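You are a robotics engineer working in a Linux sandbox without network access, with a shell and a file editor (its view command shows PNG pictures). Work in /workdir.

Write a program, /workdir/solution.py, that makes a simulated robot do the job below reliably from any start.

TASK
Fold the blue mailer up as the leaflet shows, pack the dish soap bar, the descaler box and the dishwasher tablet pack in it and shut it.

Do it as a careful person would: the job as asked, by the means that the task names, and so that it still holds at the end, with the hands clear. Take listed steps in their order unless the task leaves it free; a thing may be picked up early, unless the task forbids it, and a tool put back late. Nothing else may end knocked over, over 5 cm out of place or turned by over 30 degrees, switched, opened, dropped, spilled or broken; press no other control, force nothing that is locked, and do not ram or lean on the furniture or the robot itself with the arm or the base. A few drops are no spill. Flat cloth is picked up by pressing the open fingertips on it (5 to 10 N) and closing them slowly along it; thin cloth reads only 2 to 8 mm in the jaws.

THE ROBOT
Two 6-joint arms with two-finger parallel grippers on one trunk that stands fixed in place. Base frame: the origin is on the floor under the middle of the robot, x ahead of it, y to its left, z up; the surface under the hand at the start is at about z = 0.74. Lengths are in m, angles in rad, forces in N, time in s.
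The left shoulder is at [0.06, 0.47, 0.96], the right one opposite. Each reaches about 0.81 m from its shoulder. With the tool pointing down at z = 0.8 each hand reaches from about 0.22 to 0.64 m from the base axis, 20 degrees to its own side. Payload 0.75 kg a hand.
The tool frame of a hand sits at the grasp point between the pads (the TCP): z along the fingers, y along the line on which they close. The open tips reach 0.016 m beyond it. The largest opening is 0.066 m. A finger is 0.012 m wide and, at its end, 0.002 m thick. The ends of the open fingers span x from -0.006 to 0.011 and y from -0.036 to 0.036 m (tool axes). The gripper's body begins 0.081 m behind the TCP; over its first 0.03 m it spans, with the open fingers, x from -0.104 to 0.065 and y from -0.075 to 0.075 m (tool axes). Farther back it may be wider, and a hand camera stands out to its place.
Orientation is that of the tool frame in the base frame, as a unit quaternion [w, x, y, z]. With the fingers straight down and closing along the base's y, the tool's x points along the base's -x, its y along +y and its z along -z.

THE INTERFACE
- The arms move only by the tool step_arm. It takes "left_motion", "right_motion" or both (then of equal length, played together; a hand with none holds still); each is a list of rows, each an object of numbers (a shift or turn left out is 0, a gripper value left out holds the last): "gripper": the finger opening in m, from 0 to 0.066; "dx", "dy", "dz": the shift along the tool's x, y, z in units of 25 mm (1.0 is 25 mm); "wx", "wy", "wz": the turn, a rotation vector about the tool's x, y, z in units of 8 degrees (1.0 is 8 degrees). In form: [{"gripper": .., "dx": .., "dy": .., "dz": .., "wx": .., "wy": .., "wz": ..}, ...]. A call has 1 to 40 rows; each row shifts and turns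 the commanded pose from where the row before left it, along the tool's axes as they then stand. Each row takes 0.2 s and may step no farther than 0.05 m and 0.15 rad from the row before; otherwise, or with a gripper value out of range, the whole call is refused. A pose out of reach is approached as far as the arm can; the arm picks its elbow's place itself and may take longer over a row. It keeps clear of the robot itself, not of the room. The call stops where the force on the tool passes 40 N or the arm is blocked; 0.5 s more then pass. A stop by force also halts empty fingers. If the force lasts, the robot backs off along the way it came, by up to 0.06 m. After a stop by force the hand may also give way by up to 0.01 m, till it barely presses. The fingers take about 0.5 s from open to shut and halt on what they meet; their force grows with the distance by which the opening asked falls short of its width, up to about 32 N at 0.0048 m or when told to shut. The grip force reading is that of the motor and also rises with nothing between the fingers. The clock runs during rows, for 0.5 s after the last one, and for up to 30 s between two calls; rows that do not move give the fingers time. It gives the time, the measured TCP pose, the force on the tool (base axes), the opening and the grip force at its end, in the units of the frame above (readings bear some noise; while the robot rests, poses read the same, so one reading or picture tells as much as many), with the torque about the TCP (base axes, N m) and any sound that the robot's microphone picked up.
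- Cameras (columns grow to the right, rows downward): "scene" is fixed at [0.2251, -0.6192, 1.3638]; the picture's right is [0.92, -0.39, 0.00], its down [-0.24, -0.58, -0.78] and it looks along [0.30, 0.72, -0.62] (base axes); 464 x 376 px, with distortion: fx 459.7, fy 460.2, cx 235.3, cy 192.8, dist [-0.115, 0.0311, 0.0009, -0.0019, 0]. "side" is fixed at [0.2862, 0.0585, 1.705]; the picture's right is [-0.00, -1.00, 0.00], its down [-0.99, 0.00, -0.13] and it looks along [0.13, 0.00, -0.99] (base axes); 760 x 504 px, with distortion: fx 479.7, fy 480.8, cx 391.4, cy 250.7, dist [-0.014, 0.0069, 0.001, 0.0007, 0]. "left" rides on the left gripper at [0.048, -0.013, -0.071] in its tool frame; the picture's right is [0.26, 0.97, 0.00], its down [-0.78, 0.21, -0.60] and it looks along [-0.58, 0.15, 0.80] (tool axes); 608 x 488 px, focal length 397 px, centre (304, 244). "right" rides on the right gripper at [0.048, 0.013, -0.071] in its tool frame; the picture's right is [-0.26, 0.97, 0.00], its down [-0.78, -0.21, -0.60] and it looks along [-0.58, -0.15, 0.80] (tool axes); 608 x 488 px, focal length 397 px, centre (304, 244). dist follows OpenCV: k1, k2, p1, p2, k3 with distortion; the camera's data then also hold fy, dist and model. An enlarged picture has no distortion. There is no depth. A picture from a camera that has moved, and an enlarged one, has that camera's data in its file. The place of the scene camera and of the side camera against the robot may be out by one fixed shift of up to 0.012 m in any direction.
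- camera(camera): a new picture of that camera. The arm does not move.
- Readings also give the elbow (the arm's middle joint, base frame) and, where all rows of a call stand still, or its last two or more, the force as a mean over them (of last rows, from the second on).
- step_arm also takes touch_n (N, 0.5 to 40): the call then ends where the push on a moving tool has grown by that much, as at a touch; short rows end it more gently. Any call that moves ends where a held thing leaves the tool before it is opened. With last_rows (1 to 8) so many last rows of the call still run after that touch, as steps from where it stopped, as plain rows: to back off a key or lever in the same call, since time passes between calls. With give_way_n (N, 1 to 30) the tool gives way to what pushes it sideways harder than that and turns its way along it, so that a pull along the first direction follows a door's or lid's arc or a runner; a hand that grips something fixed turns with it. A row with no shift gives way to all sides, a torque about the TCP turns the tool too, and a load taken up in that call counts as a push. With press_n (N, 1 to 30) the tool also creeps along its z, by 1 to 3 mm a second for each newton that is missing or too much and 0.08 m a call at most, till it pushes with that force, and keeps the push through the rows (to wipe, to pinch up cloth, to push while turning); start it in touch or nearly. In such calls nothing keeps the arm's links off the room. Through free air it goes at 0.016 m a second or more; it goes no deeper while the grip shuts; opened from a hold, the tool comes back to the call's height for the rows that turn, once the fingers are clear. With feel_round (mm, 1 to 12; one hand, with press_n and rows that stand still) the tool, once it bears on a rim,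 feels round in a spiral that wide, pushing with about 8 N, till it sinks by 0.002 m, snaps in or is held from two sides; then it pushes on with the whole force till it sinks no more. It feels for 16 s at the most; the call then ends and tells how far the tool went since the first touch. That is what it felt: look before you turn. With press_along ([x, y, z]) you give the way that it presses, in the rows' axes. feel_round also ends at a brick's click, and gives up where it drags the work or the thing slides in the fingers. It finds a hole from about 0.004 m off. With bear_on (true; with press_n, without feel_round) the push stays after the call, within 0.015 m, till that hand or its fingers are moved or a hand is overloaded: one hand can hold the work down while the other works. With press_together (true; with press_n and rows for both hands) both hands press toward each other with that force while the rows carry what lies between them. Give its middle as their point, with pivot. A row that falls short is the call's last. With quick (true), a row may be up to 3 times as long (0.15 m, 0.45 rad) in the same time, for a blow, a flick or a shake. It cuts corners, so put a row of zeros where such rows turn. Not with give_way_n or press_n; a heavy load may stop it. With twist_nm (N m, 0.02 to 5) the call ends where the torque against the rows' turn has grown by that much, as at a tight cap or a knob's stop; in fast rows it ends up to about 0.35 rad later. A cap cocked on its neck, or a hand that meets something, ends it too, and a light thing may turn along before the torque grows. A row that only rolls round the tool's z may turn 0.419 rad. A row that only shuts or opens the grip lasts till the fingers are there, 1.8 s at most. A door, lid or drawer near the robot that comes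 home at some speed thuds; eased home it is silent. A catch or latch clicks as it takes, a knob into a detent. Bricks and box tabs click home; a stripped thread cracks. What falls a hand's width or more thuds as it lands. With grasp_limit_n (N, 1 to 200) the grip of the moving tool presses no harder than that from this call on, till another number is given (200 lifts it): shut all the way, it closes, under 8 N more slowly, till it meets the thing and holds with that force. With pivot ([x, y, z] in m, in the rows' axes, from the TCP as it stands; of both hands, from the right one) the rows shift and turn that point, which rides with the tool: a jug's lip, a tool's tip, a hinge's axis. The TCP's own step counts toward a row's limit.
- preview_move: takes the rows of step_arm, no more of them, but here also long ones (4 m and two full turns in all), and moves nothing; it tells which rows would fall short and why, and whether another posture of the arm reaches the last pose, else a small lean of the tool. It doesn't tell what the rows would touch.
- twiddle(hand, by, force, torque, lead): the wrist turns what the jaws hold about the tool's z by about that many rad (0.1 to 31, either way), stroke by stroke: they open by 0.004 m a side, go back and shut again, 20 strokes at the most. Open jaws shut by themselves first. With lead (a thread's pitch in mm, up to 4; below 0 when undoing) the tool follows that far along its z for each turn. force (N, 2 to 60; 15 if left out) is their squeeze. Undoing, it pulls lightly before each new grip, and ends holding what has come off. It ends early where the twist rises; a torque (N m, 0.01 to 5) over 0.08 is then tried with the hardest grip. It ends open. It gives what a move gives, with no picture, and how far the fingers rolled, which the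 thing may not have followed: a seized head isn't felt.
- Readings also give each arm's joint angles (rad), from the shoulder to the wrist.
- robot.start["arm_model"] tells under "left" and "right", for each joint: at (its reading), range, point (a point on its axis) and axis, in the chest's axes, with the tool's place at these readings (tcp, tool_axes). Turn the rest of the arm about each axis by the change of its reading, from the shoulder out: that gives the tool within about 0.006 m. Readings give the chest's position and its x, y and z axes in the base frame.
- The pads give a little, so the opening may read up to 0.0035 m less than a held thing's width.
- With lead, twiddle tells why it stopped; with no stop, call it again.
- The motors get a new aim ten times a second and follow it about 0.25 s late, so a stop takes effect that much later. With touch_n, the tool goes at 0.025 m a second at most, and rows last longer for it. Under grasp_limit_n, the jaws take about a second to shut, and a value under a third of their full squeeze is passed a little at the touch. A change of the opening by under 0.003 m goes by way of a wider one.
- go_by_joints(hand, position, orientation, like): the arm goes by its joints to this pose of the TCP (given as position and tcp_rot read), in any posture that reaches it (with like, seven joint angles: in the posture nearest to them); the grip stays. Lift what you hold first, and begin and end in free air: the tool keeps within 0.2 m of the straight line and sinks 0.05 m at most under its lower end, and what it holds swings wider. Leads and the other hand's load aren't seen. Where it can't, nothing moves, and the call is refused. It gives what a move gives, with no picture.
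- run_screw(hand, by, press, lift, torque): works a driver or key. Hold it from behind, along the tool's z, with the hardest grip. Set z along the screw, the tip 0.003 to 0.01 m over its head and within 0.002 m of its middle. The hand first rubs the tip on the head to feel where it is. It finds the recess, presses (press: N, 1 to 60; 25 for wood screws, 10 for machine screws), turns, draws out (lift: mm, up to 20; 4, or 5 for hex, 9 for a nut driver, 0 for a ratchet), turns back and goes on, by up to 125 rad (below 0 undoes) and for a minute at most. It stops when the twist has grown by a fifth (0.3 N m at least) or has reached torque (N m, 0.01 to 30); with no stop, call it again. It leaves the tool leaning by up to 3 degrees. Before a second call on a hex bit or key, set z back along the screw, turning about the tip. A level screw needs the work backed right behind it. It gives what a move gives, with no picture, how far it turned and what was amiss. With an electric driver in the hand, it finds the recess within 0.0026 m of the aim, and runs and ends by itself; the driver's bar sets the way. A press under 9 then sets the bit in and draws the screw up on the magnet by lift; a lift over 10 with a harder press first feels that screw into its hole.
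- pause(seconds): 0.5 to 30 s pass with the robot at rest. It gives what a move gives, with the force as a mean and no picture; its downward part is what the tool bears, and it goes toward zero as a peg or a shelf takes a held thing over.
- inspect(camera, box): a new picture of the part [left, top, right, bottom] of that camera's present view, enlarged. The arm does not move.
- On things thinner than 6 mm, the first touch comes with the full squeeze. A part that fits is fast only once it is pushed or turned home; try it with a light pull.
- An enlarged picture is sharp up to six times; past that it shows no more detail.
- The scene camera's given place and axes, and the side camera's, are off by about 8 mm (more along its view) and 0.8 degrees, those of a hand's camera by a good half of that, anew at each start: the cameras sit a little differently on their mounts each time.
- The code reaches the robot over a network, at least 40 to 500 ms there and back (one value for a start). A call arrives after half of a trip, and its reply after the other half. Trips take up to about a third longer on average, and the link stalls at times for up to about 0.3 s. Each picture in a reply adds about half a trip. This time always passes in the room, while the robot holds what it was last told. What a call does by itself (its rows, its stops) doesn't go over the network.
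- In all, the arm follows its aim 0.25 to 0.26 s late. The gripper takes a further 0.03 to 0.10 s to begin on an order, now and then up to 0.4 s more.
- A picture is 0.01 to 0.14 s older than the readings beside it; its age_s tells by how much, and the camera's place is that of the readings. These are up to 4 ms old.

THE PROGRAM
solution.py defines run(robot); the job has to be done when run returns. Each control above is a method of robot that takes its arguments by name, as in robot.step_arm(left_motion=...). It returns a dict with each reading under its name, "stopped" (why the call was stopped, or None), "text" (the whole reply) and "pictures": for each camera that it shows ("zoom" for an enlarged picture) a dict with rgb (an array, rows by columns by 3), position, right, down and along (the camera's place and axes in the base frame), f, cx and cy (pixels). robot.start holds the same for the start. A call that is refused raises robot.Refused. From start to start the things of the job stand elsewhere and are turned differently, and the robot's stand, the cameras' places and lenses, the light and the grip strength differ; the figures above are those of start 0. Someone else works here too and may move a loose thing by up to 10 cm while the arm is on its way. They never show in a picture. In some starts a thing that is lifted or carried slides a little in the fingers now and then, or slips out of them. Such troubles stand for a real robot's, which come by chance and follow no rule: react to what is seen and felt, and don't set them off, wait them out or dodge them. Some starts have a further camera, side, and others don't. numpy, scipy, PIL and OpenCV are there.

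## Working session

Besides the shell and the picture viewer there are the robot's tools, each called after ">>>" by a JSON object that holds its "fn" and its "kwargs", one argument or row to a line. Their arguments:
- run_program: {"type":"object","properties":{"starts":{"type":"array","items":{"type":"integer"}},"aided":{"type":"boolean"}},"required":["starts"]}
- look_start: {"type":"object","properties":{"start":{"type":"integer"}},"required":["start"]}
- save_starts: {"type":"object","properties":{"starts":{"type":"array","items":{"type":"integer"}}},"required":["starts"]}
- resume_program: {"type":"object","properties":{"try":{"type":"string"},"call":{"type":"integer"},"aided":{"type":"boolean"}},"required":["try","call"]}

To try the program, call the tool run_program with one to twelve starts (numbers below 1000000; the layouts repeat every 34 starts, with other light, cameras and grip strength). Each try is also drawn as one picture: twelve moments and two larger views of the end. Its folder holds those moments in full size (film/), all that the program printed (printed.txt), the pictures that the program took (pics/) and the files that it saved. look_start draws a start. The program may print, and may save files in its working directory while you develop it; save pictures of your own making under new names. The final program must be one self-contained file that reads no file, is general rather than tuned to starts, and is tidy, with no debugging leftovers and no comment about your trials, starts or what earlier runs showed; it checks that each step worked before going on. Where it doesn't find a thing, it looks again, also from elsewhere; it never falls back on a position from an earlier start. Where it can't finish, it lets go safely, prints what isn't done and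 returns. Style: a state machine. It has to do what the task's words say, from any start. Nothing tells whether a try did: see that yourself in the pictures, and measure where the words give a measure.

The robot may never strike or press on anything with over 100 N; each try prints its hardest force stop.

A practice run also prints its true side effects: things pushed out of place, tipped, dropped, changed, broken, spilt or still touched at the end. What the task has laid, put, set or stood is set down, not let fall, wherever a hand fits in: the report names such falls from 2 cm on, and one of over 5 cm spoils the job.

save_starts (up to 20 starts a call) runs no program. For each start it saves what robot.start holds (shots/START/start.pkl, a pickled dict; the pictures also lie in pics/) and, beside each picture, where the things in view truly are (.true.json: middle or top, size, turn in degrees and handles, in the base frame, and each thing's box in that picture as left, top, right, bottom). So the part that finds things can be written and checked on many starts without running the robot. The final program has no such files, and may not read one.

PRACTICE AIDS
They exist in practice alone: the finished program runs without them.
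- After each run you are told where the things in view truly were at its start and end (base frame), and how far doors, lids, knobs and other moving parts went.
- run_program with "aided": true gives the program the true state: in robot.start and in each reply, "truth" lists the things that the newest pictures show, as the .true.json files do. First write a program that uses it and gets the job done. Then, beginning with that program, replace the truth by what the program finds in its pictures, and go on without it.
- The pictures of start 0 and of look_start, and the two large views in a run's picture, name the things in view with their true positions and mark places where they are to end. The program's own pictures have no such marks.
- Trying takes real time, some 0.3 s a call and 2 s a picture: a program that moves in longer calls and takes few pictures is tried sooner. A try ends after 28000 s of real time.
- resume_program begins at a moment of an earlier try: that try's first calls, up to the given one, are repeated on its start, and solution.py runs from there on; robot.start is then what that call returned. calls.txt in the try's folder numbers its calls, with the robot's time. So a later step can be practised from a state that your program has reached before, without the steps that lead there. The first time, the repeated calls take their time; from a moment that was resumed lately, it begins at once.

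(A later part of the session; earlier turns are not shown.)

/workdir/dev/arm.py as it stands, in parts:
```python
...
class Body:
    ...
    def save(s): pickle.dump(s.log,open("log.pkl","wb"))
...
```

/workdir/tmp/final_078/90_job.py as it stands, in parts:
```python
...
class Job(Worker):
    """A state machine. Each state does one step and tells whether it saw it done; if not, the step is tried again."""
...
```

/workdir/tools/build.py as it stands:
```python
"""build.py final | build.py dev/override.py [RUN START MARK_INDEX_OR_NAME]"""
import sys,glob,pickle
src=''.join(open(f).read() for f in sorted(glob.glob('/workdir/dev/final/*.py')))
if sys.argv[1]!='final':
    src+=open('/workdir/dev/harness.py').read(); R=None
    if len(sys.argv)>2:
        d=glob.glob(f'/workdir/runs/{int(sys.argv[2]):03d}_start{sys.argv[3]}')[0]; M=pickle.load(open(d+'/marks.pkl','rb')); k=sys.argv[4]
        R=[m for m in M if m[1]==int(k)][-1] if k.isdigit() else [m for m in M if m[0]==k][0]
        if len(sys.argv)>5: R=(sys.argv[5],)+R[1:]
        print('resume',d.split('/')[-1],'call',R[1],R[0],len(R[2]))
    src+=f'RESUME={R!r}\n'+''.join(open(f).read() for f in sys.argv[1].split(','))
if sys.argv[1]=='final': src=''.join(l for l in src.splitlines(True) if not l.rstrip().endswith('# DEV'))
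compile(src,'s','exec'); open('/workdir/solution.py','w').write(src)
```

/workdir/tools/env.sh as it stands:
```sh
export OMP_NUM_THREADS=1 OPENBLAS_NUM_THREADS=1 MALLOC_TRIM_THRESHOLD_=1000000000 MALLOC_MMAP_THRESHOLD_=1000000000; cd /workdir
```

View /workdir/runs/078_start219/film.png

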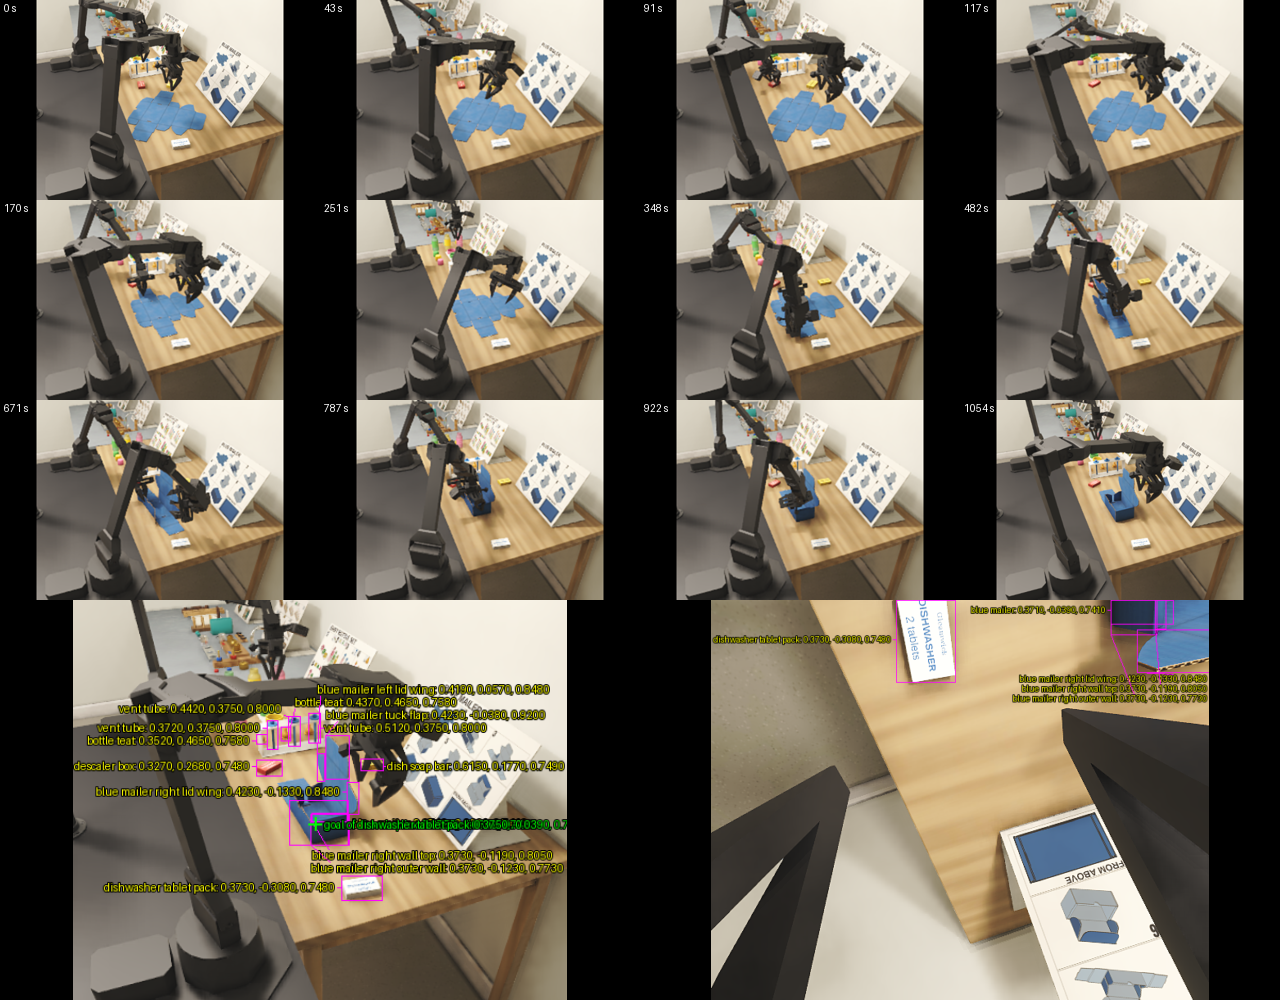

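```bash
cd /workdir; ls runs/078_start219 runs/078_start219/film; ls runs/078_start219/pics | tail -30 | tr '\n' ' '; tail -5 runs/078_start219/calls.txt | cut -c1-400; cat dev/final/75_poses.py | head -c 12000
```

```text
runs/078_start219:
calls.txt
film
film.png
pics
printed.txt
solution.py

runs/078_start219/film:
00_0s.png
01_43s.png
02_91s.png
03_117s.png
04_170s.png
05_251s.png
06_348s.png
07_482s.png
08_671s.png
09_787s.png
10_922s.png
11_1054s.png
552_left.json 552_left.png 553_zoom.json 553_zoom.png 554_zoom.json 554_zoom.png 563_left.json 563_left.png 565_left.json 565_left.png 566_zoom.json 566_zoom.png 567_zoom.json 567_zoom.png 577_left.json 577_left.png 579_left.json 579_left.png 580_zoom.json 580_zoom.png 581_zoom.json 581_zoom.png 591_left.json 591_left.png 593_left.json 593_left.png 594_zoom.json 594_zoom.png 595_zoom.json 595_zoom.png 544 1042.3 s step_arm
545 1043.8 s step_arm
546 1045.5 s step_arm
547 1050.9 s step_arm
548 1053.6 s step_arm
# ---------------------------------------------------------------- poses of a hand, in the mailer's frame

PACKING_LEAN = 15
OVER_ITEM = shift(x=30, z=-95)


def fingertips(point, direction, across, offset=0):
    """The tool pose that puts the shut fingertips, or the tip of one open finger at an offset, at a point."""
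    axes = axes_from(direction, np.asarray(across, float))
    return pose(axes, point - axes @ (FINGERTIP + offset * Y))


def from_side(side, point, dip, housing=BACK, veer=0, roll=0, offset=0):
    """A hand that points inward and down; a positive offset names its lower finger, a negative one the upper."""
    direction = [sin(veer) * cos(dip), -side * cos(veer) * cos(dip), -sin(dip)]
    axes = axes_from(direction, -housing * np.array([cos(veer), side * sin(veer), 0]))
    return fingertips(point, direction, axes @ [cos(roll), side * sin(roll), 0], side * housing * offset)


def pressing(side, x, out, z, lean):
    """An open hand that leans outward, with both fingertips on a level face."""
    return fingertips([x, side * out, z + 5 * sin(lean)], [0, -side * sin(lean), -cos(lean)], side * Y)


def behind_wall(end, angle, radius, gap, y):
    """A point outside an end wall that stands at an angle."""
    return np.array([end * (HALF_DEPTH + radius * cos(angle) + gap * sin(angle)), y,
                     CARD / 2 + radius * sin(angle) - gap * cos(angle)])


def prying(end, out, z, x=72, veer=0):
    """The open right hand, with its lower fingertip beside the ear of an end wall."""
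    return from_side(RIGHT, [end * x, -out, z], 33, veer=veer, offset=OPEN / 2)


def on_end_wall(end):
    heading, lean = (-60, 18) if end == FRONT else (0, 8)
    return on_table(end * 74, 25, heading) @ pressing(LEFT, 0, 0, CARD, lean)


def under_wall(end, angle, out):
    veer = np.interp(angle, [30, 60], [-12, 0]) if end == FRONT else 0
    return prying(end, out, 0.5 + 50 * sin(angle), HALF_DEPTH + 50 * cos(angle) + 4 * sin(angle), veer)


def behind_lid(angle, radius=155, out=52, dip=None, veer=0):
    """The shut right hand behind the back wall and the lid, which stand at an angle."""
    point = behind_wall(BACK, angle, radius, np.interp(angle, [20, 90, 150], [14, 9, 5]), -out)
    return from_side(RIGHT, point, dip or np.interp(angle, [15, 50, 100, 150], [41, 18, 18, 28]), veer=veer)


def against_wall(end, angle):
    """The shut right hand on the outside of an end wall."""
    if end == BACK:
        return behind_lid(angle, 53, -45, np.interp(angle, [134, 155], [50, 66]), -20)
    lean = np.interp(angle, [50, 150], [2, 24])
    return fingertips(behind_wall(FRONT, angle, 54, 2 + 4 * sin(angle), 22), [sin(lean), 0, -cos(lean)], X)


def on_front_wall(side, angle):
    """A pinch on the front wall from above and from the side."""
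    up = np.array([-cos(angle), 0, sin(angle)])
    radius, out = (32, 42) if side == LEFT else (45, 33)
    return fingertips(behind_wall(FRONT, angle, radius, 0, side * out), -cos(42) * up - side * sin(42) * Y, side * Y)


def behind_ear(side, end, angle):
    """A shut hand just outside an ear that is folded by an angle."""
    wall = 85 if end == BACK else 87
    inward = np.array([-end * sin(wall), 0, cos(wall)])
    root = behind_wall(end, wall, np.interp(angle, [0, 90], [11, 28]) if end == BACK else 24, 0, side * EAR_CREASE)
    point = root + (32 * cos(angle) + 4 * sin(angle)) * side * Y + (32 * sin(angle) - 4 * cos(angle)) * inward
    dip, veer, roll = (31, -12, 20) if end == BACK else (35, 8, 0)
    return from_side(side, point, np.interp(angle, [0, 90], [38, dip]), BACK, np.interp(angle, [-30, 70], [veer, 10]), roll)


def way_to_ear(side, end):
    return [shift(x * end, out * side, z) @ behind_ear(side, end, -45) for x, out, z in ((26, 55, 30), (26, 20, 0), (24, 0, 0), (0, 0, 0))]


def on_flap(outer, top, inner, radius):
    """How far out and up a point on the outside of the inner wall lies, with the side flap's creases at these angles."""
    angle = outer + top + inner
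    return np.array([HALF_WIDTH + WALL * cos(outer) + WALL_TOP * cos(outer + top) + radius * cos(angle) + 2 * sin(angle),
                     CARD / 2 + WALL * sin(outer) + WALL_TOP * sin(outer + top) + radius * sin(angle) - 2 * cos(angle)])


def at_flap(side, place, dip, offset, x=-6):
    """A hand that works on a side flap, with a fingertip at place (out, up); it leans away from the lid."""
    point = np.array([x, side * place[0], place[1]])
    T = from_side(side, point, dip, FRONT, offset=offset)
    return turn(T[:3, 1], 13, point) @ T


def tilted(side, share):
    """The mailer tipped over its far edge, so that a side flap leaves the table."""
    return turn(X, side * share * (12 if side == RIGHT else 20), [0, 217 if side == RIGHT else -84.7, 0])


def under_flap(side, angle, tilt=0, out=0, up=0, radius=None):
    """An open hand with its lower finger under a side flap."""
    u, z = on_flap(angle, 0, 0, (radius or np.interp(angle, [15, 55], [98, 114])) - WALL - WALL_TOP)
    _, y, z = apply(tilted(side, tilt), [0, side * (u + out), z + up])
    return at_flap(side, (side * y, z), 33, OPEN / 2)


def rolling_in(side):
    """The inner finger's way on a raised side flap, till the outer wall stands and the inner one hangs inside."""
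    return [at_flap(side, on_flap(*creases), dip, -OPEN / 2) for *creases, dip in (
        (36, 24, 2, 44, 68), (50, 28, 8, 45, 68), (65, 32, 11, 44, 68), (80, 35, 13, 44, 68), (93, 36, 13, 44, 68),
        (93, 50, 14, 44, 69), (92, 64, 14, 44, 71), (92, 78, 14, 44, 74), (91, 92, 14, 46, 78), (90, 95, 18, 49, 81),
        (90, 95, 25, 53, 84))]


def squeezing_in(side):
    """The inner finger's further way, while the hand closes on the wall."""
    poses = []
    for share in np.linspace(0, 1, 8)[1:]:
        top = 88 - 3.7 * share
        poses.append(at_flap(side, on_flap(90, top, 120 + 42 * share - top, 54), 84 + 6 * share, 18 * share - OPEN / 2))
    return poses


def across_side_wall(side, z, out=75, opening=10):
    return at_flap(side, (out, z), 90, -opening / 2)


def beside_lid(x, out):
    return from_side(RIGHT, [x, -out, 160], 25, FRONT, roll=15, offset=OPEN / 2)


def across_item(lean=PACKING_LEAN):
    """A grasp across a thing from above, in the thing's frame. Only with the packing lean does the hand fit into the box."""
    return fingertips([0, 0, 5], [sin(lean), 0, -cos(lean)], X)


def on_tuck(side, tuck=0, back=89):
    """A pinch on the tuck flap from the side, with the lid upright."""
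    grip = fingertips([TUCK_CREASE + 28, side * 36, 0], [-cos(76), -side * sin(76), 0], [sin(76), -side * cos(76), 0])
    return panel_poses({"back": back, "tuck": tuck})["tuck"] @ grip


def behind_wing(side, angle):
    """A shut hand just outside a wing of the upright lid."""
    touch = np.clip(angle / 15, 0, 1)
    point = [46.6 - 38 * sin(angle) + (6 - 9 * touch) * cos(angle),
             side * (WING_CREASE + 38 * cos(angle) + (3 - 4 * touch) * sin(angle)), 114]
    return from_side(side, point, 15, FRONT, np.interp(angle, [0, 120], [-10, 16]), 10)


def way_to_wing(side):
    return shift(20, 45 * side, 10) @ behind_wing(side, -20)


def astride(x, z, opening, pitch, lean=16):
    """The right hand from above, open along x, with its rear fingertip at x and z."""
    direction = turn(Y, -pitch)[:3, :3] @ [0, sin(lean), -cos(lean)]
    middle = np.array([x, -8, z]) - opening / 2 * np.array([cos(pitch), 0, sin(pitch)]) - 5 * sin(lean) * direction
    return fingertips(middle, direction, -Y)


def astride_tuck(slope, tuck, opening=43, back=85):
    """The front fingertip on the tuck flap and the rear one over the lid, which has come down by slope from upright."""
    radius, pitch = (np.interp(slope, [0, 14, 30, 45, 57, 69], values)
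                     for values in ([42, 42, 41, 39, 36, 32], [0, 12, 22, 28, 31, 33]))
    T = panel_poses({"back": back, "lid": slope + 90 - back, "tuck": tuck})["tuck"]
    x, _, z = apply(T, [TUCK_CREASE + radius, 0, -CARD / 2])
    return astride(x + opening * cos(pitch), z + opening * sin(pitch), opening, pitch)


def on_lid(lid, back, opening=OPEN, pitch=0, radius=58):
    x, _, z = apply(panel_poses({"back": back, "lid": lid})["lid"], [HALF_DEPTH + WALL + radius, 0, -CARD / 2])
    return astride(x, z, opening, pitch)


ON_BASE = pressing(LEFT, 6, 5, CARD, 28)
ON_LEFT_FLAP = pressing(LEFT, 0, 138, CARD, 38)
ON_RIM = shift(y=-5 * cos(58)) @ pressing(LEFT, -13, 80, 66, 58)


def stage_poses():
    """For each stage of the work, the poses (side, pose, opening) at which the hands need the most room."""
    stages = {}
    for end in (FRONT, BACK):
        stages["lift " + ENDS[end]] = [(LEFT, ON_BASE, OPEN), (LEFT, on_end_wall(end), 30)] + [(RIGHT, T, OPEN) for T in (
            prying(end, 133, 5), prying(end, 105, 3), *[under_wall(end, a, 74) for a in (2, 50, 80)],
            under_wall(end, 17, 150))]
    stages["stand back"] = [(LEFT, ON_LEFT_FLAP, OPEN)] + [(RIGHT, T, 0) for T in (
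        behind_lid(16, out=160), behind_lid(16), behind_lid(35), behind_lid(55), behind_lid(130), behind_lid(40, 85, 160, 42),
        against_wall(BACK, 134), against_wall(BACK, 157))]
    stages["stand front"] = [(LEFT, ON_LEFT_FLAP, OPEN)] + [(RIGHT, against_wall(FRONT, angle), 0) for angle in (25, 155)]
    closing = [(RIGHT, on_front_wall(RIGHT, 87), 0), (LEFT, on_tuck(LEFT, 82), 0), (LEFT, ON_RIM, 40),
               (RIGHT, shift(z=30) @ astride_tuck(0, 40, 54), 54), (RIGHT, astride_tuck(69, 104), 43)]
    for side in (RIGHT, LEFT):
        ears = [T for end in ENDS for T in way_to_ear(side, end) + [behind_ear(side, end, a) for a in (-15, 15, 45, 90, 142)]]
        flap = [under_flap(side, 0, 1, 75, 25), under_flap(side, 0, 1, 58, -32), at_flap(side, (200, 130), 33, OPEN / 2),
                at_flap(side, (192, 98), 68, -OPEN / 2), *rolling_in(side)[:6], across_side_wall(side, 12)]
        stages[SIDES[side]] = ([(-side, tilted(side, share) @ on_front_wall(-side, 87), 0) for share in (0, 1)]
                               + [(side, T, 0) for T in ears + squeezing_in(side)[-1:]] + [(side, T, OPEN) for T in flap])
        closing += [(side, on_tuck(side) @ shift(z=-back), 50) for back in (0, 100)]
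        closing += [(side, T, 0) for T in (way_to_wing(side), *[behind_wing(side, a) for a in (30, 120, 170)])]
        closing += [(side, shift(z=z) @ across_item(), 50) for z in (3, 95)]
    stages["right"] += [(RIGHT, beside_lid(x, out), OPEN) for x, out in ((105, 135), (24, 52))]
    stages["right"] += [(LEFT, ON_LEFT_FLAP, OPEN)]
    stages["left"] += [(LEFT, on_front_wall(LEFT, 87), 0)]
    return stages | {"closing": closing}


STAGES = stage_poses()
FLAT_STAGES = list(STAGES)[:4]


def thinned(points):
    return points[np.unique(points // 14, axis=0, return_index=True)[1]]


def hands_in(stage):
    return thinned(np.vstack([apply(T, hand_points(side, grip)) for side, T, grip in STAGES[stage]]))


def card_in(stage):
    back = {"lift front": 0, "lift back": 0, "stand back": 20}.get(stage, 85)
    return thinned(Mailer(np.eye(4), {"back": back}).points())


def viewpoint(arm, direction, housing, target, distance):
    """A pose whose camera sees target from a distance, clear of the fingers; directions are (ahead, inward, up)."""
    mirror = np.array([1, -arm.side, 1])
    axes = axes_from(mirror * direction, -mirror * housing)
    eye = target - distance * axes @ arm.camera[:3, :3] @ unit([0, -0.15, 1])
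    return pose(axes, eye - axes @ arm.camera[:3, 3])
```

```bash
cd /workdir; . tools/env.sh; ls runs/078_start219/pics | grep png | tail -32 | tr '\n' ' '; python3 - <<'E'
from PIL import Image
import glob
d='/workdir/runs/078_start219/'
fs=sorted(glob.glob(d+'pics/*.png'))[-20:]
W=400;H=320
im=Image.new('RGB',(W*4,H*3))
fs=[f for f in fs][-12:]
for i,f in enumerate(fs): im.paste(Image.open(f).convert('RGB').resize((W,H)),(W*(i%4),H*(i//4)))
im.save('/workdir/tmp/a.png'); print([f.split('/')[-1] for f in fs])
E
```

```text
505_right.png 506_left.png 507_zoom.png 508_zoom.png 510_left.png 511_right.png 512_zoom.png 513_zoom.png 519_left.png 521_left.png 522_zoom.png 523_zoom.png 536_left.png 538_left.png 539_zoom.png 540_zoom.png 550_left.png 552_left.png 553_zoom.png 554_zoom.png 563_left.png 565_left.png 566_zoom.png 567_zoom.png 577_left.png 579_left.png 580_zoom.png 581_zoom.png 591_left.png 593_left.png 594_zoom.png 595_zoom.png ['563_left.png', '565_left.png', '566_zoom.png', '567_zoom.png', '577_left.png', '579_left.png', '580_zoom.png', '581_zoom.png', '591_left.png', '593_left.png', '594_zoom.png', '595_zoom.png']
```

View /workdir/tmp/a.png

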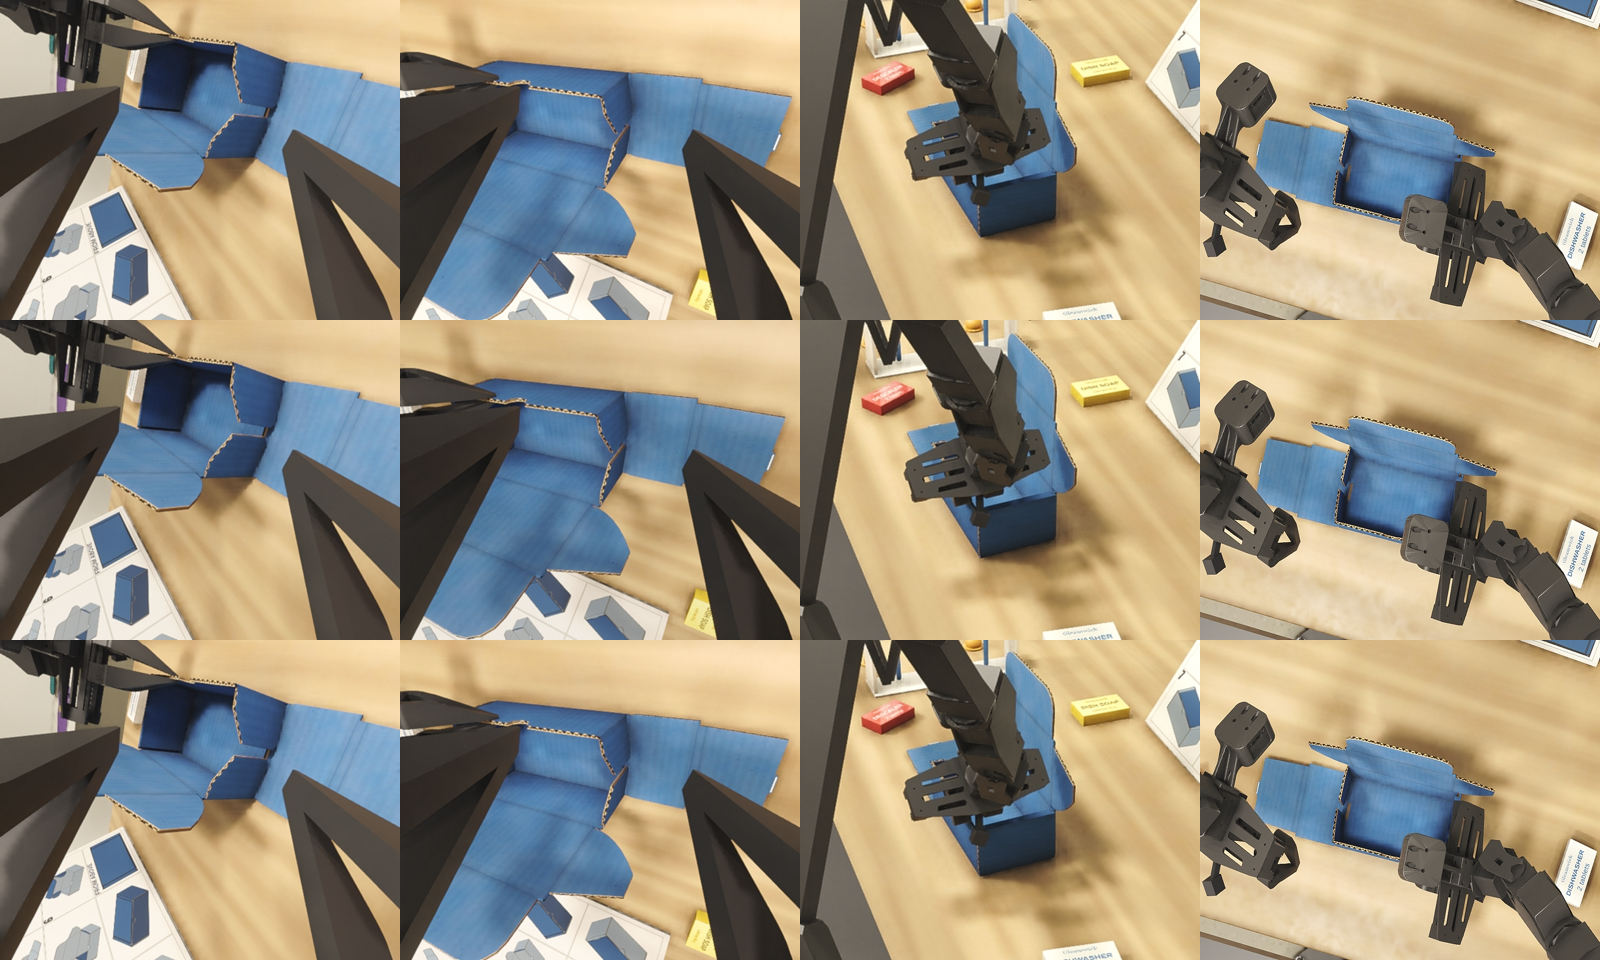

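```bash
cd /workdir; cat dev/harness.py | head -c 5000; echo ------; cat dev/aid.py | head -c 2500; echo -----; cat dev/probe.py | head -c 2500; echo -----; cat dev/t.py | head -c 1500
```

```text
# ================================================================ DEV HARNESS
import pickle as _pk, time as _time, traceback as _tb, zlib as _zl, sys as _sys
np.set_printoptions(precision=1, suppress=True, linewidth=200)
LOG = []; MARKS = []; JOB = []
def note(*a, **k): print(*a, **k, file=open("states.txt", "a"))
def fmt(v): return " ".join("%.0f" % u for u in v)
class Proxy:
    def __init__(s, robot, n=0):
        s._r = robot; s.n = n; s.start = robot.start; s.Refused = robot.Refused; s.last = robot.start; s.t = 0; s.truth = robot.start.get("truth")
    def __getattr__(s, k):
        f = getattr(s._r, k)
        def g(*a, **kw):
            if k == "inspect" or k == "camera": s.cam = kw["camera"]
            s.n += 1; r = f(*a, **kw); s.last = r; s.t = r.get("time", s.t)
            if r.get("truth"): s.truth = r["truth"]
            if r.get("stopped"): note("   STOP", s.n, where().split("/")[-1], r["stopped"][:70])
            if r.get("heard"): note("<%s>" % r["heard"], end="")
            return r
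        return g
def where():
    return "/".join("%s:%d" % (f.name, f.lineno) for f in _tb.extract_stack()[:-2] if f.name in vars(Job) and f.name not in ("run", "go", "travel"))
_view_init = View.__init__
def _init(s, picture, source, joints=None):
    _view_init(s, picture, source, joints)
    if JOB:
        j = JOB[0]; p = j.body.robot
        s.entry = dict(kind="view", call=p.n, source=source, joints=joints, meta={k: v for k, v in picture.items() if k != "rgb"}, where=where(), truth=p.last.get("truth"))
        LOG.append(s.entry)
View.__init__ = _init
for _name in ("hand_view", "fixed_view"):
    def _wrap(f):
        def g(*a, **k):
            v = f(*a, **k); v.entry["pose"] = v.pose; return v
        return g
    setattr(Body, _name, _wrap(getattr(Body, _name)))
CLASSES = {c.__name__: c for c in globals().copy().values() if isinstance(c, type) and c.__module__ == Arm.__module__}
def pack_state(o):
    if isinstance(o, Proxy): return None
    if isinstance(o, View): return ("@", "View", {k: v for k, v in vars(o).items() if k in ("source", "joints", "pose", "given_pose", "focal", "centre", "size")})
    if type(o).__name__ in CLASSES and not isinstance(o, tuple): return ("@", type(o).__name__, pack_state(vars(o)))
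    if type(o) is dict: return {k: pack_state(v) for k, v in o.items()}
    if type(o) is list: return [pack_state(v) for v in o]
    return o
def unpack_state(o):
    if type(o) is tuple and len(o) == 3 and isinstance(o[0], str) and o[0] == "@":
        x = object.__new__(CLASSES[o[1]]); x.__dict__.update(unpack_state(o[2])); return x
    if type(o) is dict: return {k: unpack_state(v) for k, v in o.items()}
    if type(o) is list: return [unpack_state(v) for v in o]
    return o
_step = Job.step
def _logged_step(s, state):
    MARKS.append((state, s.body.robot.n, _zl.compress(_pk.dumps(pack_state(s)))))
    note("%s #%d" % (state.replace(" the",""), s.body.robot.n), end=" ")
    if state in STOP_AT: raise KeyboardInterrupt
    return _step(s, state)
Job.step = _logged_step
STOP_AT = ()
MOVES = []
_take = Body.take
def _logged_take(b, r):
    _take(b, r); j = JOB[0] if JOB else None
    if j is not None:
        F = j.mailer.frame if j.mailer else np.eye(4); out = []
        for arm in b.arms.values():
            tip = lambda T: apply(inverse(F) @ T, FINGERTIP); e = difference(arm.aim, arm.pose)
            out.append("%s %s e %s r%.1f F %s g%.0f" % (arm.name[0].upper(), fmt(tip(arm.pose)), fmt(tip(arm.pose) - tip(arm.aim)), np.degrees(np.linalg.norm(e[3:])), fmt(r[arm.name + "_force"]), arm.opening))
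        odd = [l for l in str(r.get("text")).split("\n") if any(k in l for k in ("short", "reach", "stopped", "longer"))]
        MOVES.append("%d %.0fs %s | %s | %s" % (b.robot.n, b.robot.t, where().split("/")[-1], " | ".join(out), " ".join(odd)[:200]))
    return r
Body.take = _logged_take
def run(robot):
    proxy = Proxy(robot)
    if RESUME:
        state, proxy.n, blob = RESUME; job = unpack_state(_pk.loads(_zl.decompress(blob))); job.body.robot = proxy; job.body.take(robot.start); job.state = state
    else:
        _pk.dump({k: v for k, v in robot.start.items() if k != "pictures"} | {"pictures": {n: {k: v for k, v in p.items() if k != "rgb"} for n, p in robot.start["pictures"].items()}}, open("start.pkl", "wb"))
        job = Job(proxy)
    JOB.append(job)
    try: job.run()
    except KeyboardInterrupt: pass
    except Exception: print(_tb.format_exc()[-1500:])
    finally:
        open("moves.txt", "w").write("\n".join(MOVES)); _pk.dump(LOG, open("log.pkl", "wb")); _pk.dump(MARKS, open("marks.pkl", "wb")); print("calls", proxy.n, "time", proxy.t, "MB", __import__("resource").getrusage(0).ru_maxrss // 1024)
------
# truth instead of the tracker; logs what the tracker would get
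def true_state(truth):
    A={}; M=None
    for t in truth or []:
        n=t["name"]
        if n=="blue mailer": M=on_table(t["centre"][0]*1000,t["centre"][1]*1000,t["yaw"]+90); A["tilt"]=t["tilt"]
        elif n.startswith("blue mailer ") and "now" in t:
            A[n[12:].replace("wall top","top").replace(" wall","").replace("lid wing","wing").replace(" flap","")]=t["now"]
    return M,A
def gather(views):
    M=None; A={}
    for v in views:
        m,a=true_state(v.entry["truth"]); A|=a; M=m if m is not None else M
    return M,A
def short(A): return " ".join("%s%.0f"%("".join(w[0] if len(k.split())>1 else w[:2] for w in k.split()),v) for k,v in sorted(A.items()) if abs(v)>2.5)
_cal=Job.calibrate_on
def _calibrate_on(s,views,frame,least):
    f=_cal(s,views,frame,least); M,_=gather(views)
    if f is not None and M is not None: s.B=f@inverse(M); note("  cal",list(s.agreeing.values()),fmt(place_of(f)),"true",fmt(place_of(M)))
    LOG.append(dict(kind="cal",frame=f,true=M,poses=[v.pose for v in views],calls=[v.entry["call"] for v in views],arms={k:(a.offsets,a.base,a.camera) for k,a in s.arms.items()},fixed=dict(s.body.fixed_poses)))
    return f
Job.calibrate_on=_calibrate_on
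_track=Worker.track
USE_TRUTH=False
def _aided(s,views):
    M,A=gather(views); tilt=A.pop("tilt",0)
    LOG.append(dict(kind="track",where=where(),state=s.state,calls=[v.entry["call"] for v in views],frame=s.mailer.frame,angles=dict(s.mailer.angles),doubts=dict(s.doubts),true=(M,A,tilt),B=getattr(s,"B",None),
        arms={k:dict(pose=a.pose,opening=a.opening,points=np.float32(a.shape(a.joints,a.opening))) for k,a in s.arms.items()},holds={k:str(h) for k,h in s.holds.items()},items=[(i.frame,i.packed) for i in s.items]))
    m=s.mailer.changed(s.mailer.frame if M is None else s.B@M,**A) if USE_TRUTH else _track(s,views)
    LOG[-1]["result"]=(m.frame,dict(m.angles)); s.last_true=(M,A,tilt)
    return m
Worker.track=_aided
_ls=Job.step
def _step2(s,state):
    ok=_ls(s,state)
    if not ok: print("FAILED",state,s.body.robot.n)
    if not getattr(s,"last_true",None): note("ok" if ok else "FAILED")
    if getattr(s,"last_true",None) and s.last_true[0] is not None: M,A,t=s.last_true; note("    ","ok" if ok else "FAILED",fmt(place_of(M)),"t%d"%t if t else "",short(A)); s.last_true=None
    return ok
Job.step=_step2
_bo=Job.bring_over
def _bring_over(s,side,item,frame,offset):
    try: _bo(s,side,item,frame,offset)
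    -----
# after each move in some states: truth, the hands' errors and forces
PROBE=(); PROBE_IN=()
_play=Body.play
def _probed(b,paths,*a,**k):
    r=_play(b,paths,*a,**k); j=JOB[0]; w=where()
    if j.state in PROBE and "look" not in [f.name for f in _tb.extract_stack()] and (not PROBE_IN or any(n in w for n in PROBE_IN)):
        last=b.robot.last; M,A=gather(j.fixed_views()); t=A.pop("tilt",0); F=j.mailer.frame; out=[]
        for sd in paths:
            arm=b.arms[sd]; tip=lambda T:apply(inverse(F)@T,FINGERTIP); e=difference(arm.aim,arm.pose)
            out.append("%s tip %s err %s rot %s F %s"%(arm.name[0],fmt(tip(arm.pose)),fmt(tip(arm.pose)-tip(arm.aim))," ".join("%.1f"%v for v in np.degrees(e[3:])),fmt(last[arm.name+"_force"])))
        print(b.robot.n,w.split("/")[-1],"|"," ".join(out),"|",None if M is None else fmt(place_of(inverse(F)@j.B@M)),"t%d"%t,short({k:v for k,v in A.items() if k in SHOW}),file=open("probe.txt","a"))
    return r
Body.play=_probed
SHOW=("back","front","lid")
-----
SHOW=("back","front","lid","tuck")
PROBE=(); Job.TRIES=3
```

```bash
cd /workdir; cat dev/final/80_worker.py | head -c 14000
```

```text
# ---------------------------------------------------------------- working on the mailer

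class Worker:
    """Moves the hands round the mailer without touching anything, holds it, and keeps track of it."""

    CLEARANCE = 18
    PINCHED = ("front wall", "tuck flap")
    FIXED = 0.3
    SURVEY = [((0, 0.3, -1), (1, 0.7, 0), (440, 10), 380), ((0, 0.25, -1), (1, 0, 0), (560, 100), 380),
              ((0, 0, -1), (1, 0, 0), (510, 280), 380), ((0, 0.35, -1), (0, -1, 0), (350, 290), 330),
              ((-0.4, 0, -1), (1, 0, 0), (340, 280), 330), ((0, 0.6, -1), (0.3, 1, 0), (350, 40), 380)]
    LOOKS = [[((-0.3, 1, -0.55), (1, 0, 0), (25, 40, 50), 260), ((-0.3, 1, -1), (1, 0, 0), (25, 40, 50), 280)],
             [((0, 0.45, -1), (1, 0.3, 0), (0, 60, 20), 270), ((0, 0.7, -1), (1, 0, 0), (0, 60, 20), 300)]]

    def __init__(self, robot):
        self.body = Body(robot)
        self.arms = self.body.arms
        self.room, self.mailer, self.items = Room(), None, things_to_pack()
        self.holds = {LEFT: None, RIGHT: None}
        self.measured, self.doubts = dict.fromkeys(NAMES, 0.0), dict.fromkeys(NAMES, self.FIXED)

    def surroundings(self, side, without=None):
        points = [self.arms[-side].shape(self.arms[-side].joints)]
        points += [item.points() for item in self.items if item.frame is not None and item is not without]
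        return cKDTree(np.vstack(points + ([self.mailer.points()] if self.mailer else [])))

    def clearance(self, side, q, grip, surroundings):
        points = self.arms[side].shape(q, grip)
        nearest = surroundings.query(points, distance_upper_bound=60)[0].min()
        return min(self.room.clearance(points), points[:, 2].min() + 3, nearest)

    def is_free(self, side, T, grip, margin, without=None):
        q = self.arms[side].posture(T)
        return q is not None and q[4] > 0.25 and self.clearance(side, q, grip, self.surroundings(side, without)) > margin

    def rest_pose(self, side):
        return pose(axes_from(np.array([0, -0.2 * side, -1]), -X), [370, side * 330, 270])

    def route(self, side, target, grip):
        """The shortest joint path to target that keeps clear of everything; with a thing in the hand, a low one."""
        arm, around = self.arms[side], self.surroundings(side)
        heights = cache(lambda *q: arm.pose_at(np.array(q))[2, 3] if len(arm.held) else 1)

        def by_way_of(*poses):
            return [[]] + [[q] for q in map(arm.posture, poses) if q is not None]

        def near(T):
            return by_way_of(shift(z=60) @ T, T @ shift(z=-70), shift(y=80 * side, z=30) @ T, shift(z=130) @ T)

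        def cost(path):
            lengths = np.abs(np.diff(path, axis=0) * [3, 3, 3, 1, 1, 1]).max(1) + 0.1
            return lengths @ np.convolve([heights(*q) for q in path], [1, 1], "valid")

        ends = [arm.goal, arm.posture(target)]
        if ends[1] is None:
            raise Trouble(f"the {arm.name} arm cannot reach {np.round(target[:3, 3])}")
        slack = [(arm.pose_at(q)[:3, 3], min(self.clearance(side, q, g, around) for g in grips))
                 for q, grips in zip(ends, ([arm.grip, grip], [grip]))]
        legs = {}

        def margin(a, b):
            key = a.tobytes(), b.tobytes()
            if key not in legs:
                margins = []
                for q in np.linspace(a, b, int(np.abs((b - a) * [5, 5, 4, 2, 2, 1]).max() / 0.2) + 3)[1:]:
                    place = arm.pose_at(q)[:3, 3]
                    wanted = min([self.CLEARANCE] + [room - 3 + 0.2 * np.linalg.norm(place - at) for at, room in slack])
                    margins.append(self.clearance(side, q, grip, around) - wanted)
                legs[key] = min(margins)
            return legs[key]

        detours = itertools.product((-30, 40), (150 * side, 220 * side), (-50, 15)) if len(arm.held) else ()
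        middles = by_way_of(self.rest_pose(side), *(shift(*detour) @ target for detour in detours))
        routes = sorted(([ends[0], *away, *middle, *toward, ends[1]] for away, middle, toward
                         in itertools.product(near(arm.aim), middles, near(target))), key=cost)
        for tolerance in (0, 5, 10):
            for path in routes:
                if all(margin(a, b) >= -tolerance for a, b in zip(path, path[1:])):
                    return path[1:]
        raise Trouble(f"the {arm.name} hand has no free way to {np.round(target[:3, 3])}")

    def travel(self, side, target, grip):
        arm = self.arms[side]
        self.body.play({side: self.route(side, target, grip)}, {side: grip})
        self.body.true_up(side, may_anchor=not self.holds[-side])

    def reach(self, side, T, grip):
        self.travel(side, self.mailer.frame @ T, grip)

    def approach(self, side, T, grip):
        """Reach toward the mailer; if the other hand does not hold it, see that it is still there."""
        frame, other = self.mailer.frame, self.arms[-side]
        gap = cKDTree(other.shape(other.joints)).query(apply(frame @ T, hand_points(side, grip)))[0].min()
        if gap < 40 and not self.holds[-side]:
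            self.park(-side)
        self.reach(side, T, grip)
        if not self.holds[-side]:
            self.measure()
            if not is_near(frame, self.mailer.frame, 10, 5):
                raise Trouble("the mailer has been moved")
            if self.mailer.angles["base"] > 65:
                raise Trouble("the mailer lies on its back")

    def go(self, side, poses, grip=None, load=None, **how):
        """Move a hand in straight lines through poses in the mailer's frame."""
        frame = self.mailer.frame
        self.body.move({side: [frame @ T for T in poses]}, grips={} if grip is None else {side: grip},
                       loads={} if load is None else {side: frame[:3, :3] @ load}, **how)

    def aim(self, side):
        return inverse(self.mailer.frame) @ self.arms[side].aim

    def press(self, side, name, T, force, grip=OPEN):
        """Hold the mailer down with the fingertips."""
        self.release(side)
        self.approach(side, shift(z=35 + 70 * sin(self.mailer.angles["base"])) @ T, grip)
        self.expect({"base": 0}, self.FIXED)
        self.go(side, [shift(z=7) @ T])
        self.body.settle(side)
        self.holds[side] = name
        self.go(side, [T], pace=3)
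        self.go(side, [T], load=-force * Z)

    def pinch(self, side, name, T, approach, force):
        """Take hold of a panel and bear down on it."""
        self.release(side)
        self.approach(side, approach @ T, 50)
        self.go(side, [T])
        self.body.settle(side)
        self.holds[side] = name
        self.go(side, [T, T], grip=0)
        if not self.is_holding(side, name):
            raise Trouble(f"the {SIDES[side]} hand did not get hold of the {name}")
        self.go(side, [T], load=-force * Z)

    def is_holding(self, side, name):
        return self.holds[side] == name and (name not in self.PINCHED or 1 < self.arms[side].opening < 5)

    def withdraw(self, side, grip):
        """Let go and draw back. While its back wall is low, a free mailer tips over onto it."""
        arm = self.arms[side]
        self.body.move({side: [arm.aim] * 2}, grips={side: grip}, loads={side: np.zeros(3)})
        self.holds[side] = None
        homeward = unit(arm.points[1] - arm.aim[:3, 3])
        ways = [shift(*35 * (Z - arm.aim[:3, 2] + share * homeward)) @ arm.aim for share in (0, 0.5, 1, 1.5)]
        self.body.move({side: [next((T for T in ways if arm.posture(T) is not None), ways[-1])]})
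        if self.mailer and not self.holds[-side] and 10 < self.mailer.angles["back"] < 60:
            self.expect({"base": self.mailer.angles["back"]})

    def release(self, side):
        if self.holds[side]:
            self.withdraw(side, 50 if self.holds[side] in self.PINCHED else self.arms[side].grip)

    def park(self, side):
        """Let go, and take a hand out of the way."""
        self.release(side)
        if not is_near(self.arms[side].aim, self.rest_pose(side), 20, 10):
            self.travel(side, self.rest_pose(side), OPEN)

    def rest(self):
        self.park(RIGHT)
        self.park(LEFT)

    def survey_views(self, distance=1.0):
        """Pictures of the whole table from high up, by both hands and by the fixed cameras."""
        views = []
        for direction, housing, (x, y), reach in self.SURVEY:
            for side, arm in self.arms.items():
                T = viewpoint(arm, direction, housing, np.array([x, side * y, 0]), reach * distance)
                if self.is_free(side, T, OPEN, self.CLEARANCE):
                    self.travel(side, T, OPEN)
                    views.append(self.body.hand_view(side))
        self.rest()
        return views + [self.body.fixed_view(name) for name in self.body.fixed]

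    def look(self, side, choices):
        """A picture from the first of some viewpoints that the hand can take, in a list; else an empty list."""
        for direction, housing, (x, out, z), distance in choices:
            target = apply(self.mailer.frame, [x, side * out, z])
            T = viewpoint(self.arms[side], direction, housing, target, distance)
            if self.is_free(side, T, OPEN, self.CLEARANCE):
                self.travel(side, T, OPEN)
                return [self.body.hand_view(side)]
        return []

    def fixed_views(self, radius=190):
        return [self.body.fixed_view(name, apply(self.mailer.frame, [20, 0, 50]), radius) for name in self.body.fixed]

    def expect(self, angles, doubt=30):
        """Note the angles that the next moves should leave, and how far from them the creases may be."""
        self.mailer = self.mailer.changed(**angles)
        self.doubts |= dict.fromkeys(angles, doubt)

    def measure(self, *lookers):
        """Look at the mailer, with these free hands too, and bring its pose and its angles up to date."""
        views = [view for side in lookers for choices in self.LOOKS for view in self.look(side, choices)]
        views += [self.body.hand_view(side) for side, arm in self.arms.items()
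                  if side not in lookers and arm.grip > 30 and not len(arm.held)]
        self.mailer = self.track(views + self.fixed_views())
        self.measured, self.doubts = self.mailer.angles, {name: min(doubt, 4) for name, doubt in self.doubts.items()}
        return self.measured

    def track(self, views):
        tracker = Tracker(views, self.mailer.frame[:3, 3])
        mailer = tracker.fit(self.mailer, self.measured, self.doubts)
        if tracker.misfit(mailer, self.arms.values()) > 0.08:
            tracker = Tracker(views + self.fixed_views(330), self.mailer.frame[:3, 3])
            mailer = max(mailer, tracker.fit(tracker.search(self.mailer), self.measured, self.doubts), key=tracker.cover)
        if tracker.misfit(mailer, self.arms.values()) > 0.3:
            raise Trouble("the mailer does not look as it should")
        return mailer
```

```bash
cd /workdir; cat > dev/t.py <<'E'
SHOW=("back","front","left outer","right outer","base")
PROBE=("raise the left wall","raise the right wall"); PROBE_IN=("raise_side",); Job.TRIES=2
STOP_AT=("set the box down",)
E
python3 tools/build.py dev/aid.py,dev/probe.py,dev/t.py; cat dev/final/70_body.py | head -c 7500
```

```text
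# ---------------------------------------------------------------- moving and looking

class Body:
    """Both arms and the cameras."""

    def __init__(self, robot):
        self.robot = robot
        self.arms = {side: Arm(robot.start, side) for side in SIDES}
        self.fixed = {name: View(picture, name) for name, picture in robot.start["pictures"].items()
                      if name not in SIDES.values()}
        self.fixed_poses = {name: view.pose for name, view in self.fixed.items()}
        self.clicked = False

    def call(self, control, **arguments):
        try:
            return self.take(getattr(self.robot, control)(**arguments))
        except self.robot.Refused as refusal:
            for arm in self.arms.values():
                arm.forget_orders()
            raise Trouble(f"{control} was refused: {refusal}") from None

    def take(self, reply):
        for arm in self.arms.values():
            arm.read(reply)
        self.clicked |= "click" in str(reply.get("heard"))
        return reply

    def pause(self, seconds):
        self.call("pause", seconds=seconds)

    def play(self, paths, grips=None, loads=None, gradual=False, pace=30, swing=0.11, resumed=False, **options):
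        """Run joint paths ({side: path}) together, changing grips (at once or gradually) and loads on the way."""
        paths = {side: self.arms[side].subdivided(path, pace, swing) for side, path in paths.items()}
        loads = {side: np.array((loads or {}).get(side, arm.load), float) for side, arm in self.arms.items()}
        count = max(max(len(path), int(np.linalg.norm(loads[side] - self.arms[side].load) / 5) + 1)
                    for side, path in paths.items())
        motions = {}
        for side, path in paths.items():
            arm = self.arms[side]
            rows = motions[arm.name + "_motion"] = arm.rows(path + [path[-1]] * (count - len(path)), loads[side])
            if side in (grips or {}):
                end = grips[side]
                for row, opening in zip(rows, np.linspace(arm.grip, end, len(path) + 1)[1:] if gradual else [end]):
                    if opening == end or min(abs(opening - arm.grip), abs(opening - end)) > 3.2:
                        arm.grip, row["gripper"] = opening, float(opening) / 1000
        for first in range(0, count, 40):
            reply = self.call("step_arm", **{name: rows[first:first + 40] for name, rows in motions.items()}, **options)
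            for arm in self.arms.values():
                arm.anchored &= f"{arm.name} hand out of reach" not in reply["text"]
            if reply["stopped"]:
                rest = {}
                for side, arm in self.arms.items():
                    path = paths.get(side, [arm.goal])
                    rest[side] = path[int(np.argmin([np.linalg.norm(q - arm.joints) for q in path])):]
                    arm.forget_orders()
                if resumed or "held thing" not in reply["stopped"] or any(len(arm.held) for arm in self.arms.values()):
                    raise Trouble(reply["stopped"].split(" (the readings")[0])
                return self.play(rest, grips, loads, gradual, pace, swing, True, **options)

    def move(self, targets, pace=20, **how):
        """Move tools ({side: poses}) in straight lines through the poses."""
        paths = {}
        for side, poses in targets.items():
            arm = self.arms[side]
            paths[side] = arm.trace([T for A, B in zip([arm.aim] + poses, poses) for T in line(A, B, pace)])
        self.play(paths, **how)

    def settle(self, side, times=1):
        """Bring a free hand nearer to its aim."""
        arm = self.arms[side]
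        for _ in range(times):
            if np.linalg.norm(difference(arm.pose, arm.aim)[:3]) > 1:
                error = arm.goal - arm.joints
                arm.learn()
                arm.drift = np.where(np.abs(error) > 0.001, np.sign(error), 0)
                self.play({side: [arm.goal]})

    def true_up(self, side, may_anchor):
        """After a free move, take up the error that is left: as the arm's own, or as one of its order."""
        arm = self.arms[side]
        arm.anchored &= is_near(arm.pose, arm.aim, 9, 2.5)
        if arm.anchored:
            arm.learn()
        elif may_anchor:
            self.anchor(side)
            arm.learn()
        else:
            arm.order = arm.order + arm.joints - arm.goal
            self.play({side: [arm.goal]})

    def anchor(self, side):
        """Give a free arm its aim afresh, so that the rows that follow start from a known order."""
        arm = self.arms[side]
        T = arm.chain(arm.order)[0]
        x, y, z, w = Rotation.from_matrix(T[:3, :3]).as_quat().tolist()
        self.call("go_by_joints", hand=arm.name, position=(T[:3, 3] / 1000 + TABLE_TOP).tolist(),
                  orientation=[w, x, y, z], like=np.insert(arm.order, 2, 0).tolist())
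        arm.anchored = True

    def hand_view(self, side):
        arm = self.arms[side]
        view = View(self.robot.camera(camera=arm.name)["pictures"][arm.name], arm.name, arm.joints)
        view.pose = arm.pose @ arm.camera
        return view

    def fixed_view(self, name, around=None, radius=0):
        """A picture of a fixed camera: all of it, or enlarged round a point."""
        if around is None:
            view = View(self.robot.camera(camera=name)["pictures"][name], name)
        else:
            whole = self.fixed[name]
            middle, depth = whole.project(np.asarray(around, float))
            half = np.minimum(whole.size / whole.size[1] * radius * whole.focal / depth, whole.size / 2)
            middle = np.clip(middle, half, whole.size - half)
            box = np.int32(np.r_[middle - half, middle + half]).tolist()
            view = View(self.robot.inspect(camera=name, box=box)["pictures"]["zoom"], name)
        view.pose = self.fixed_poses[name]
        return view
```

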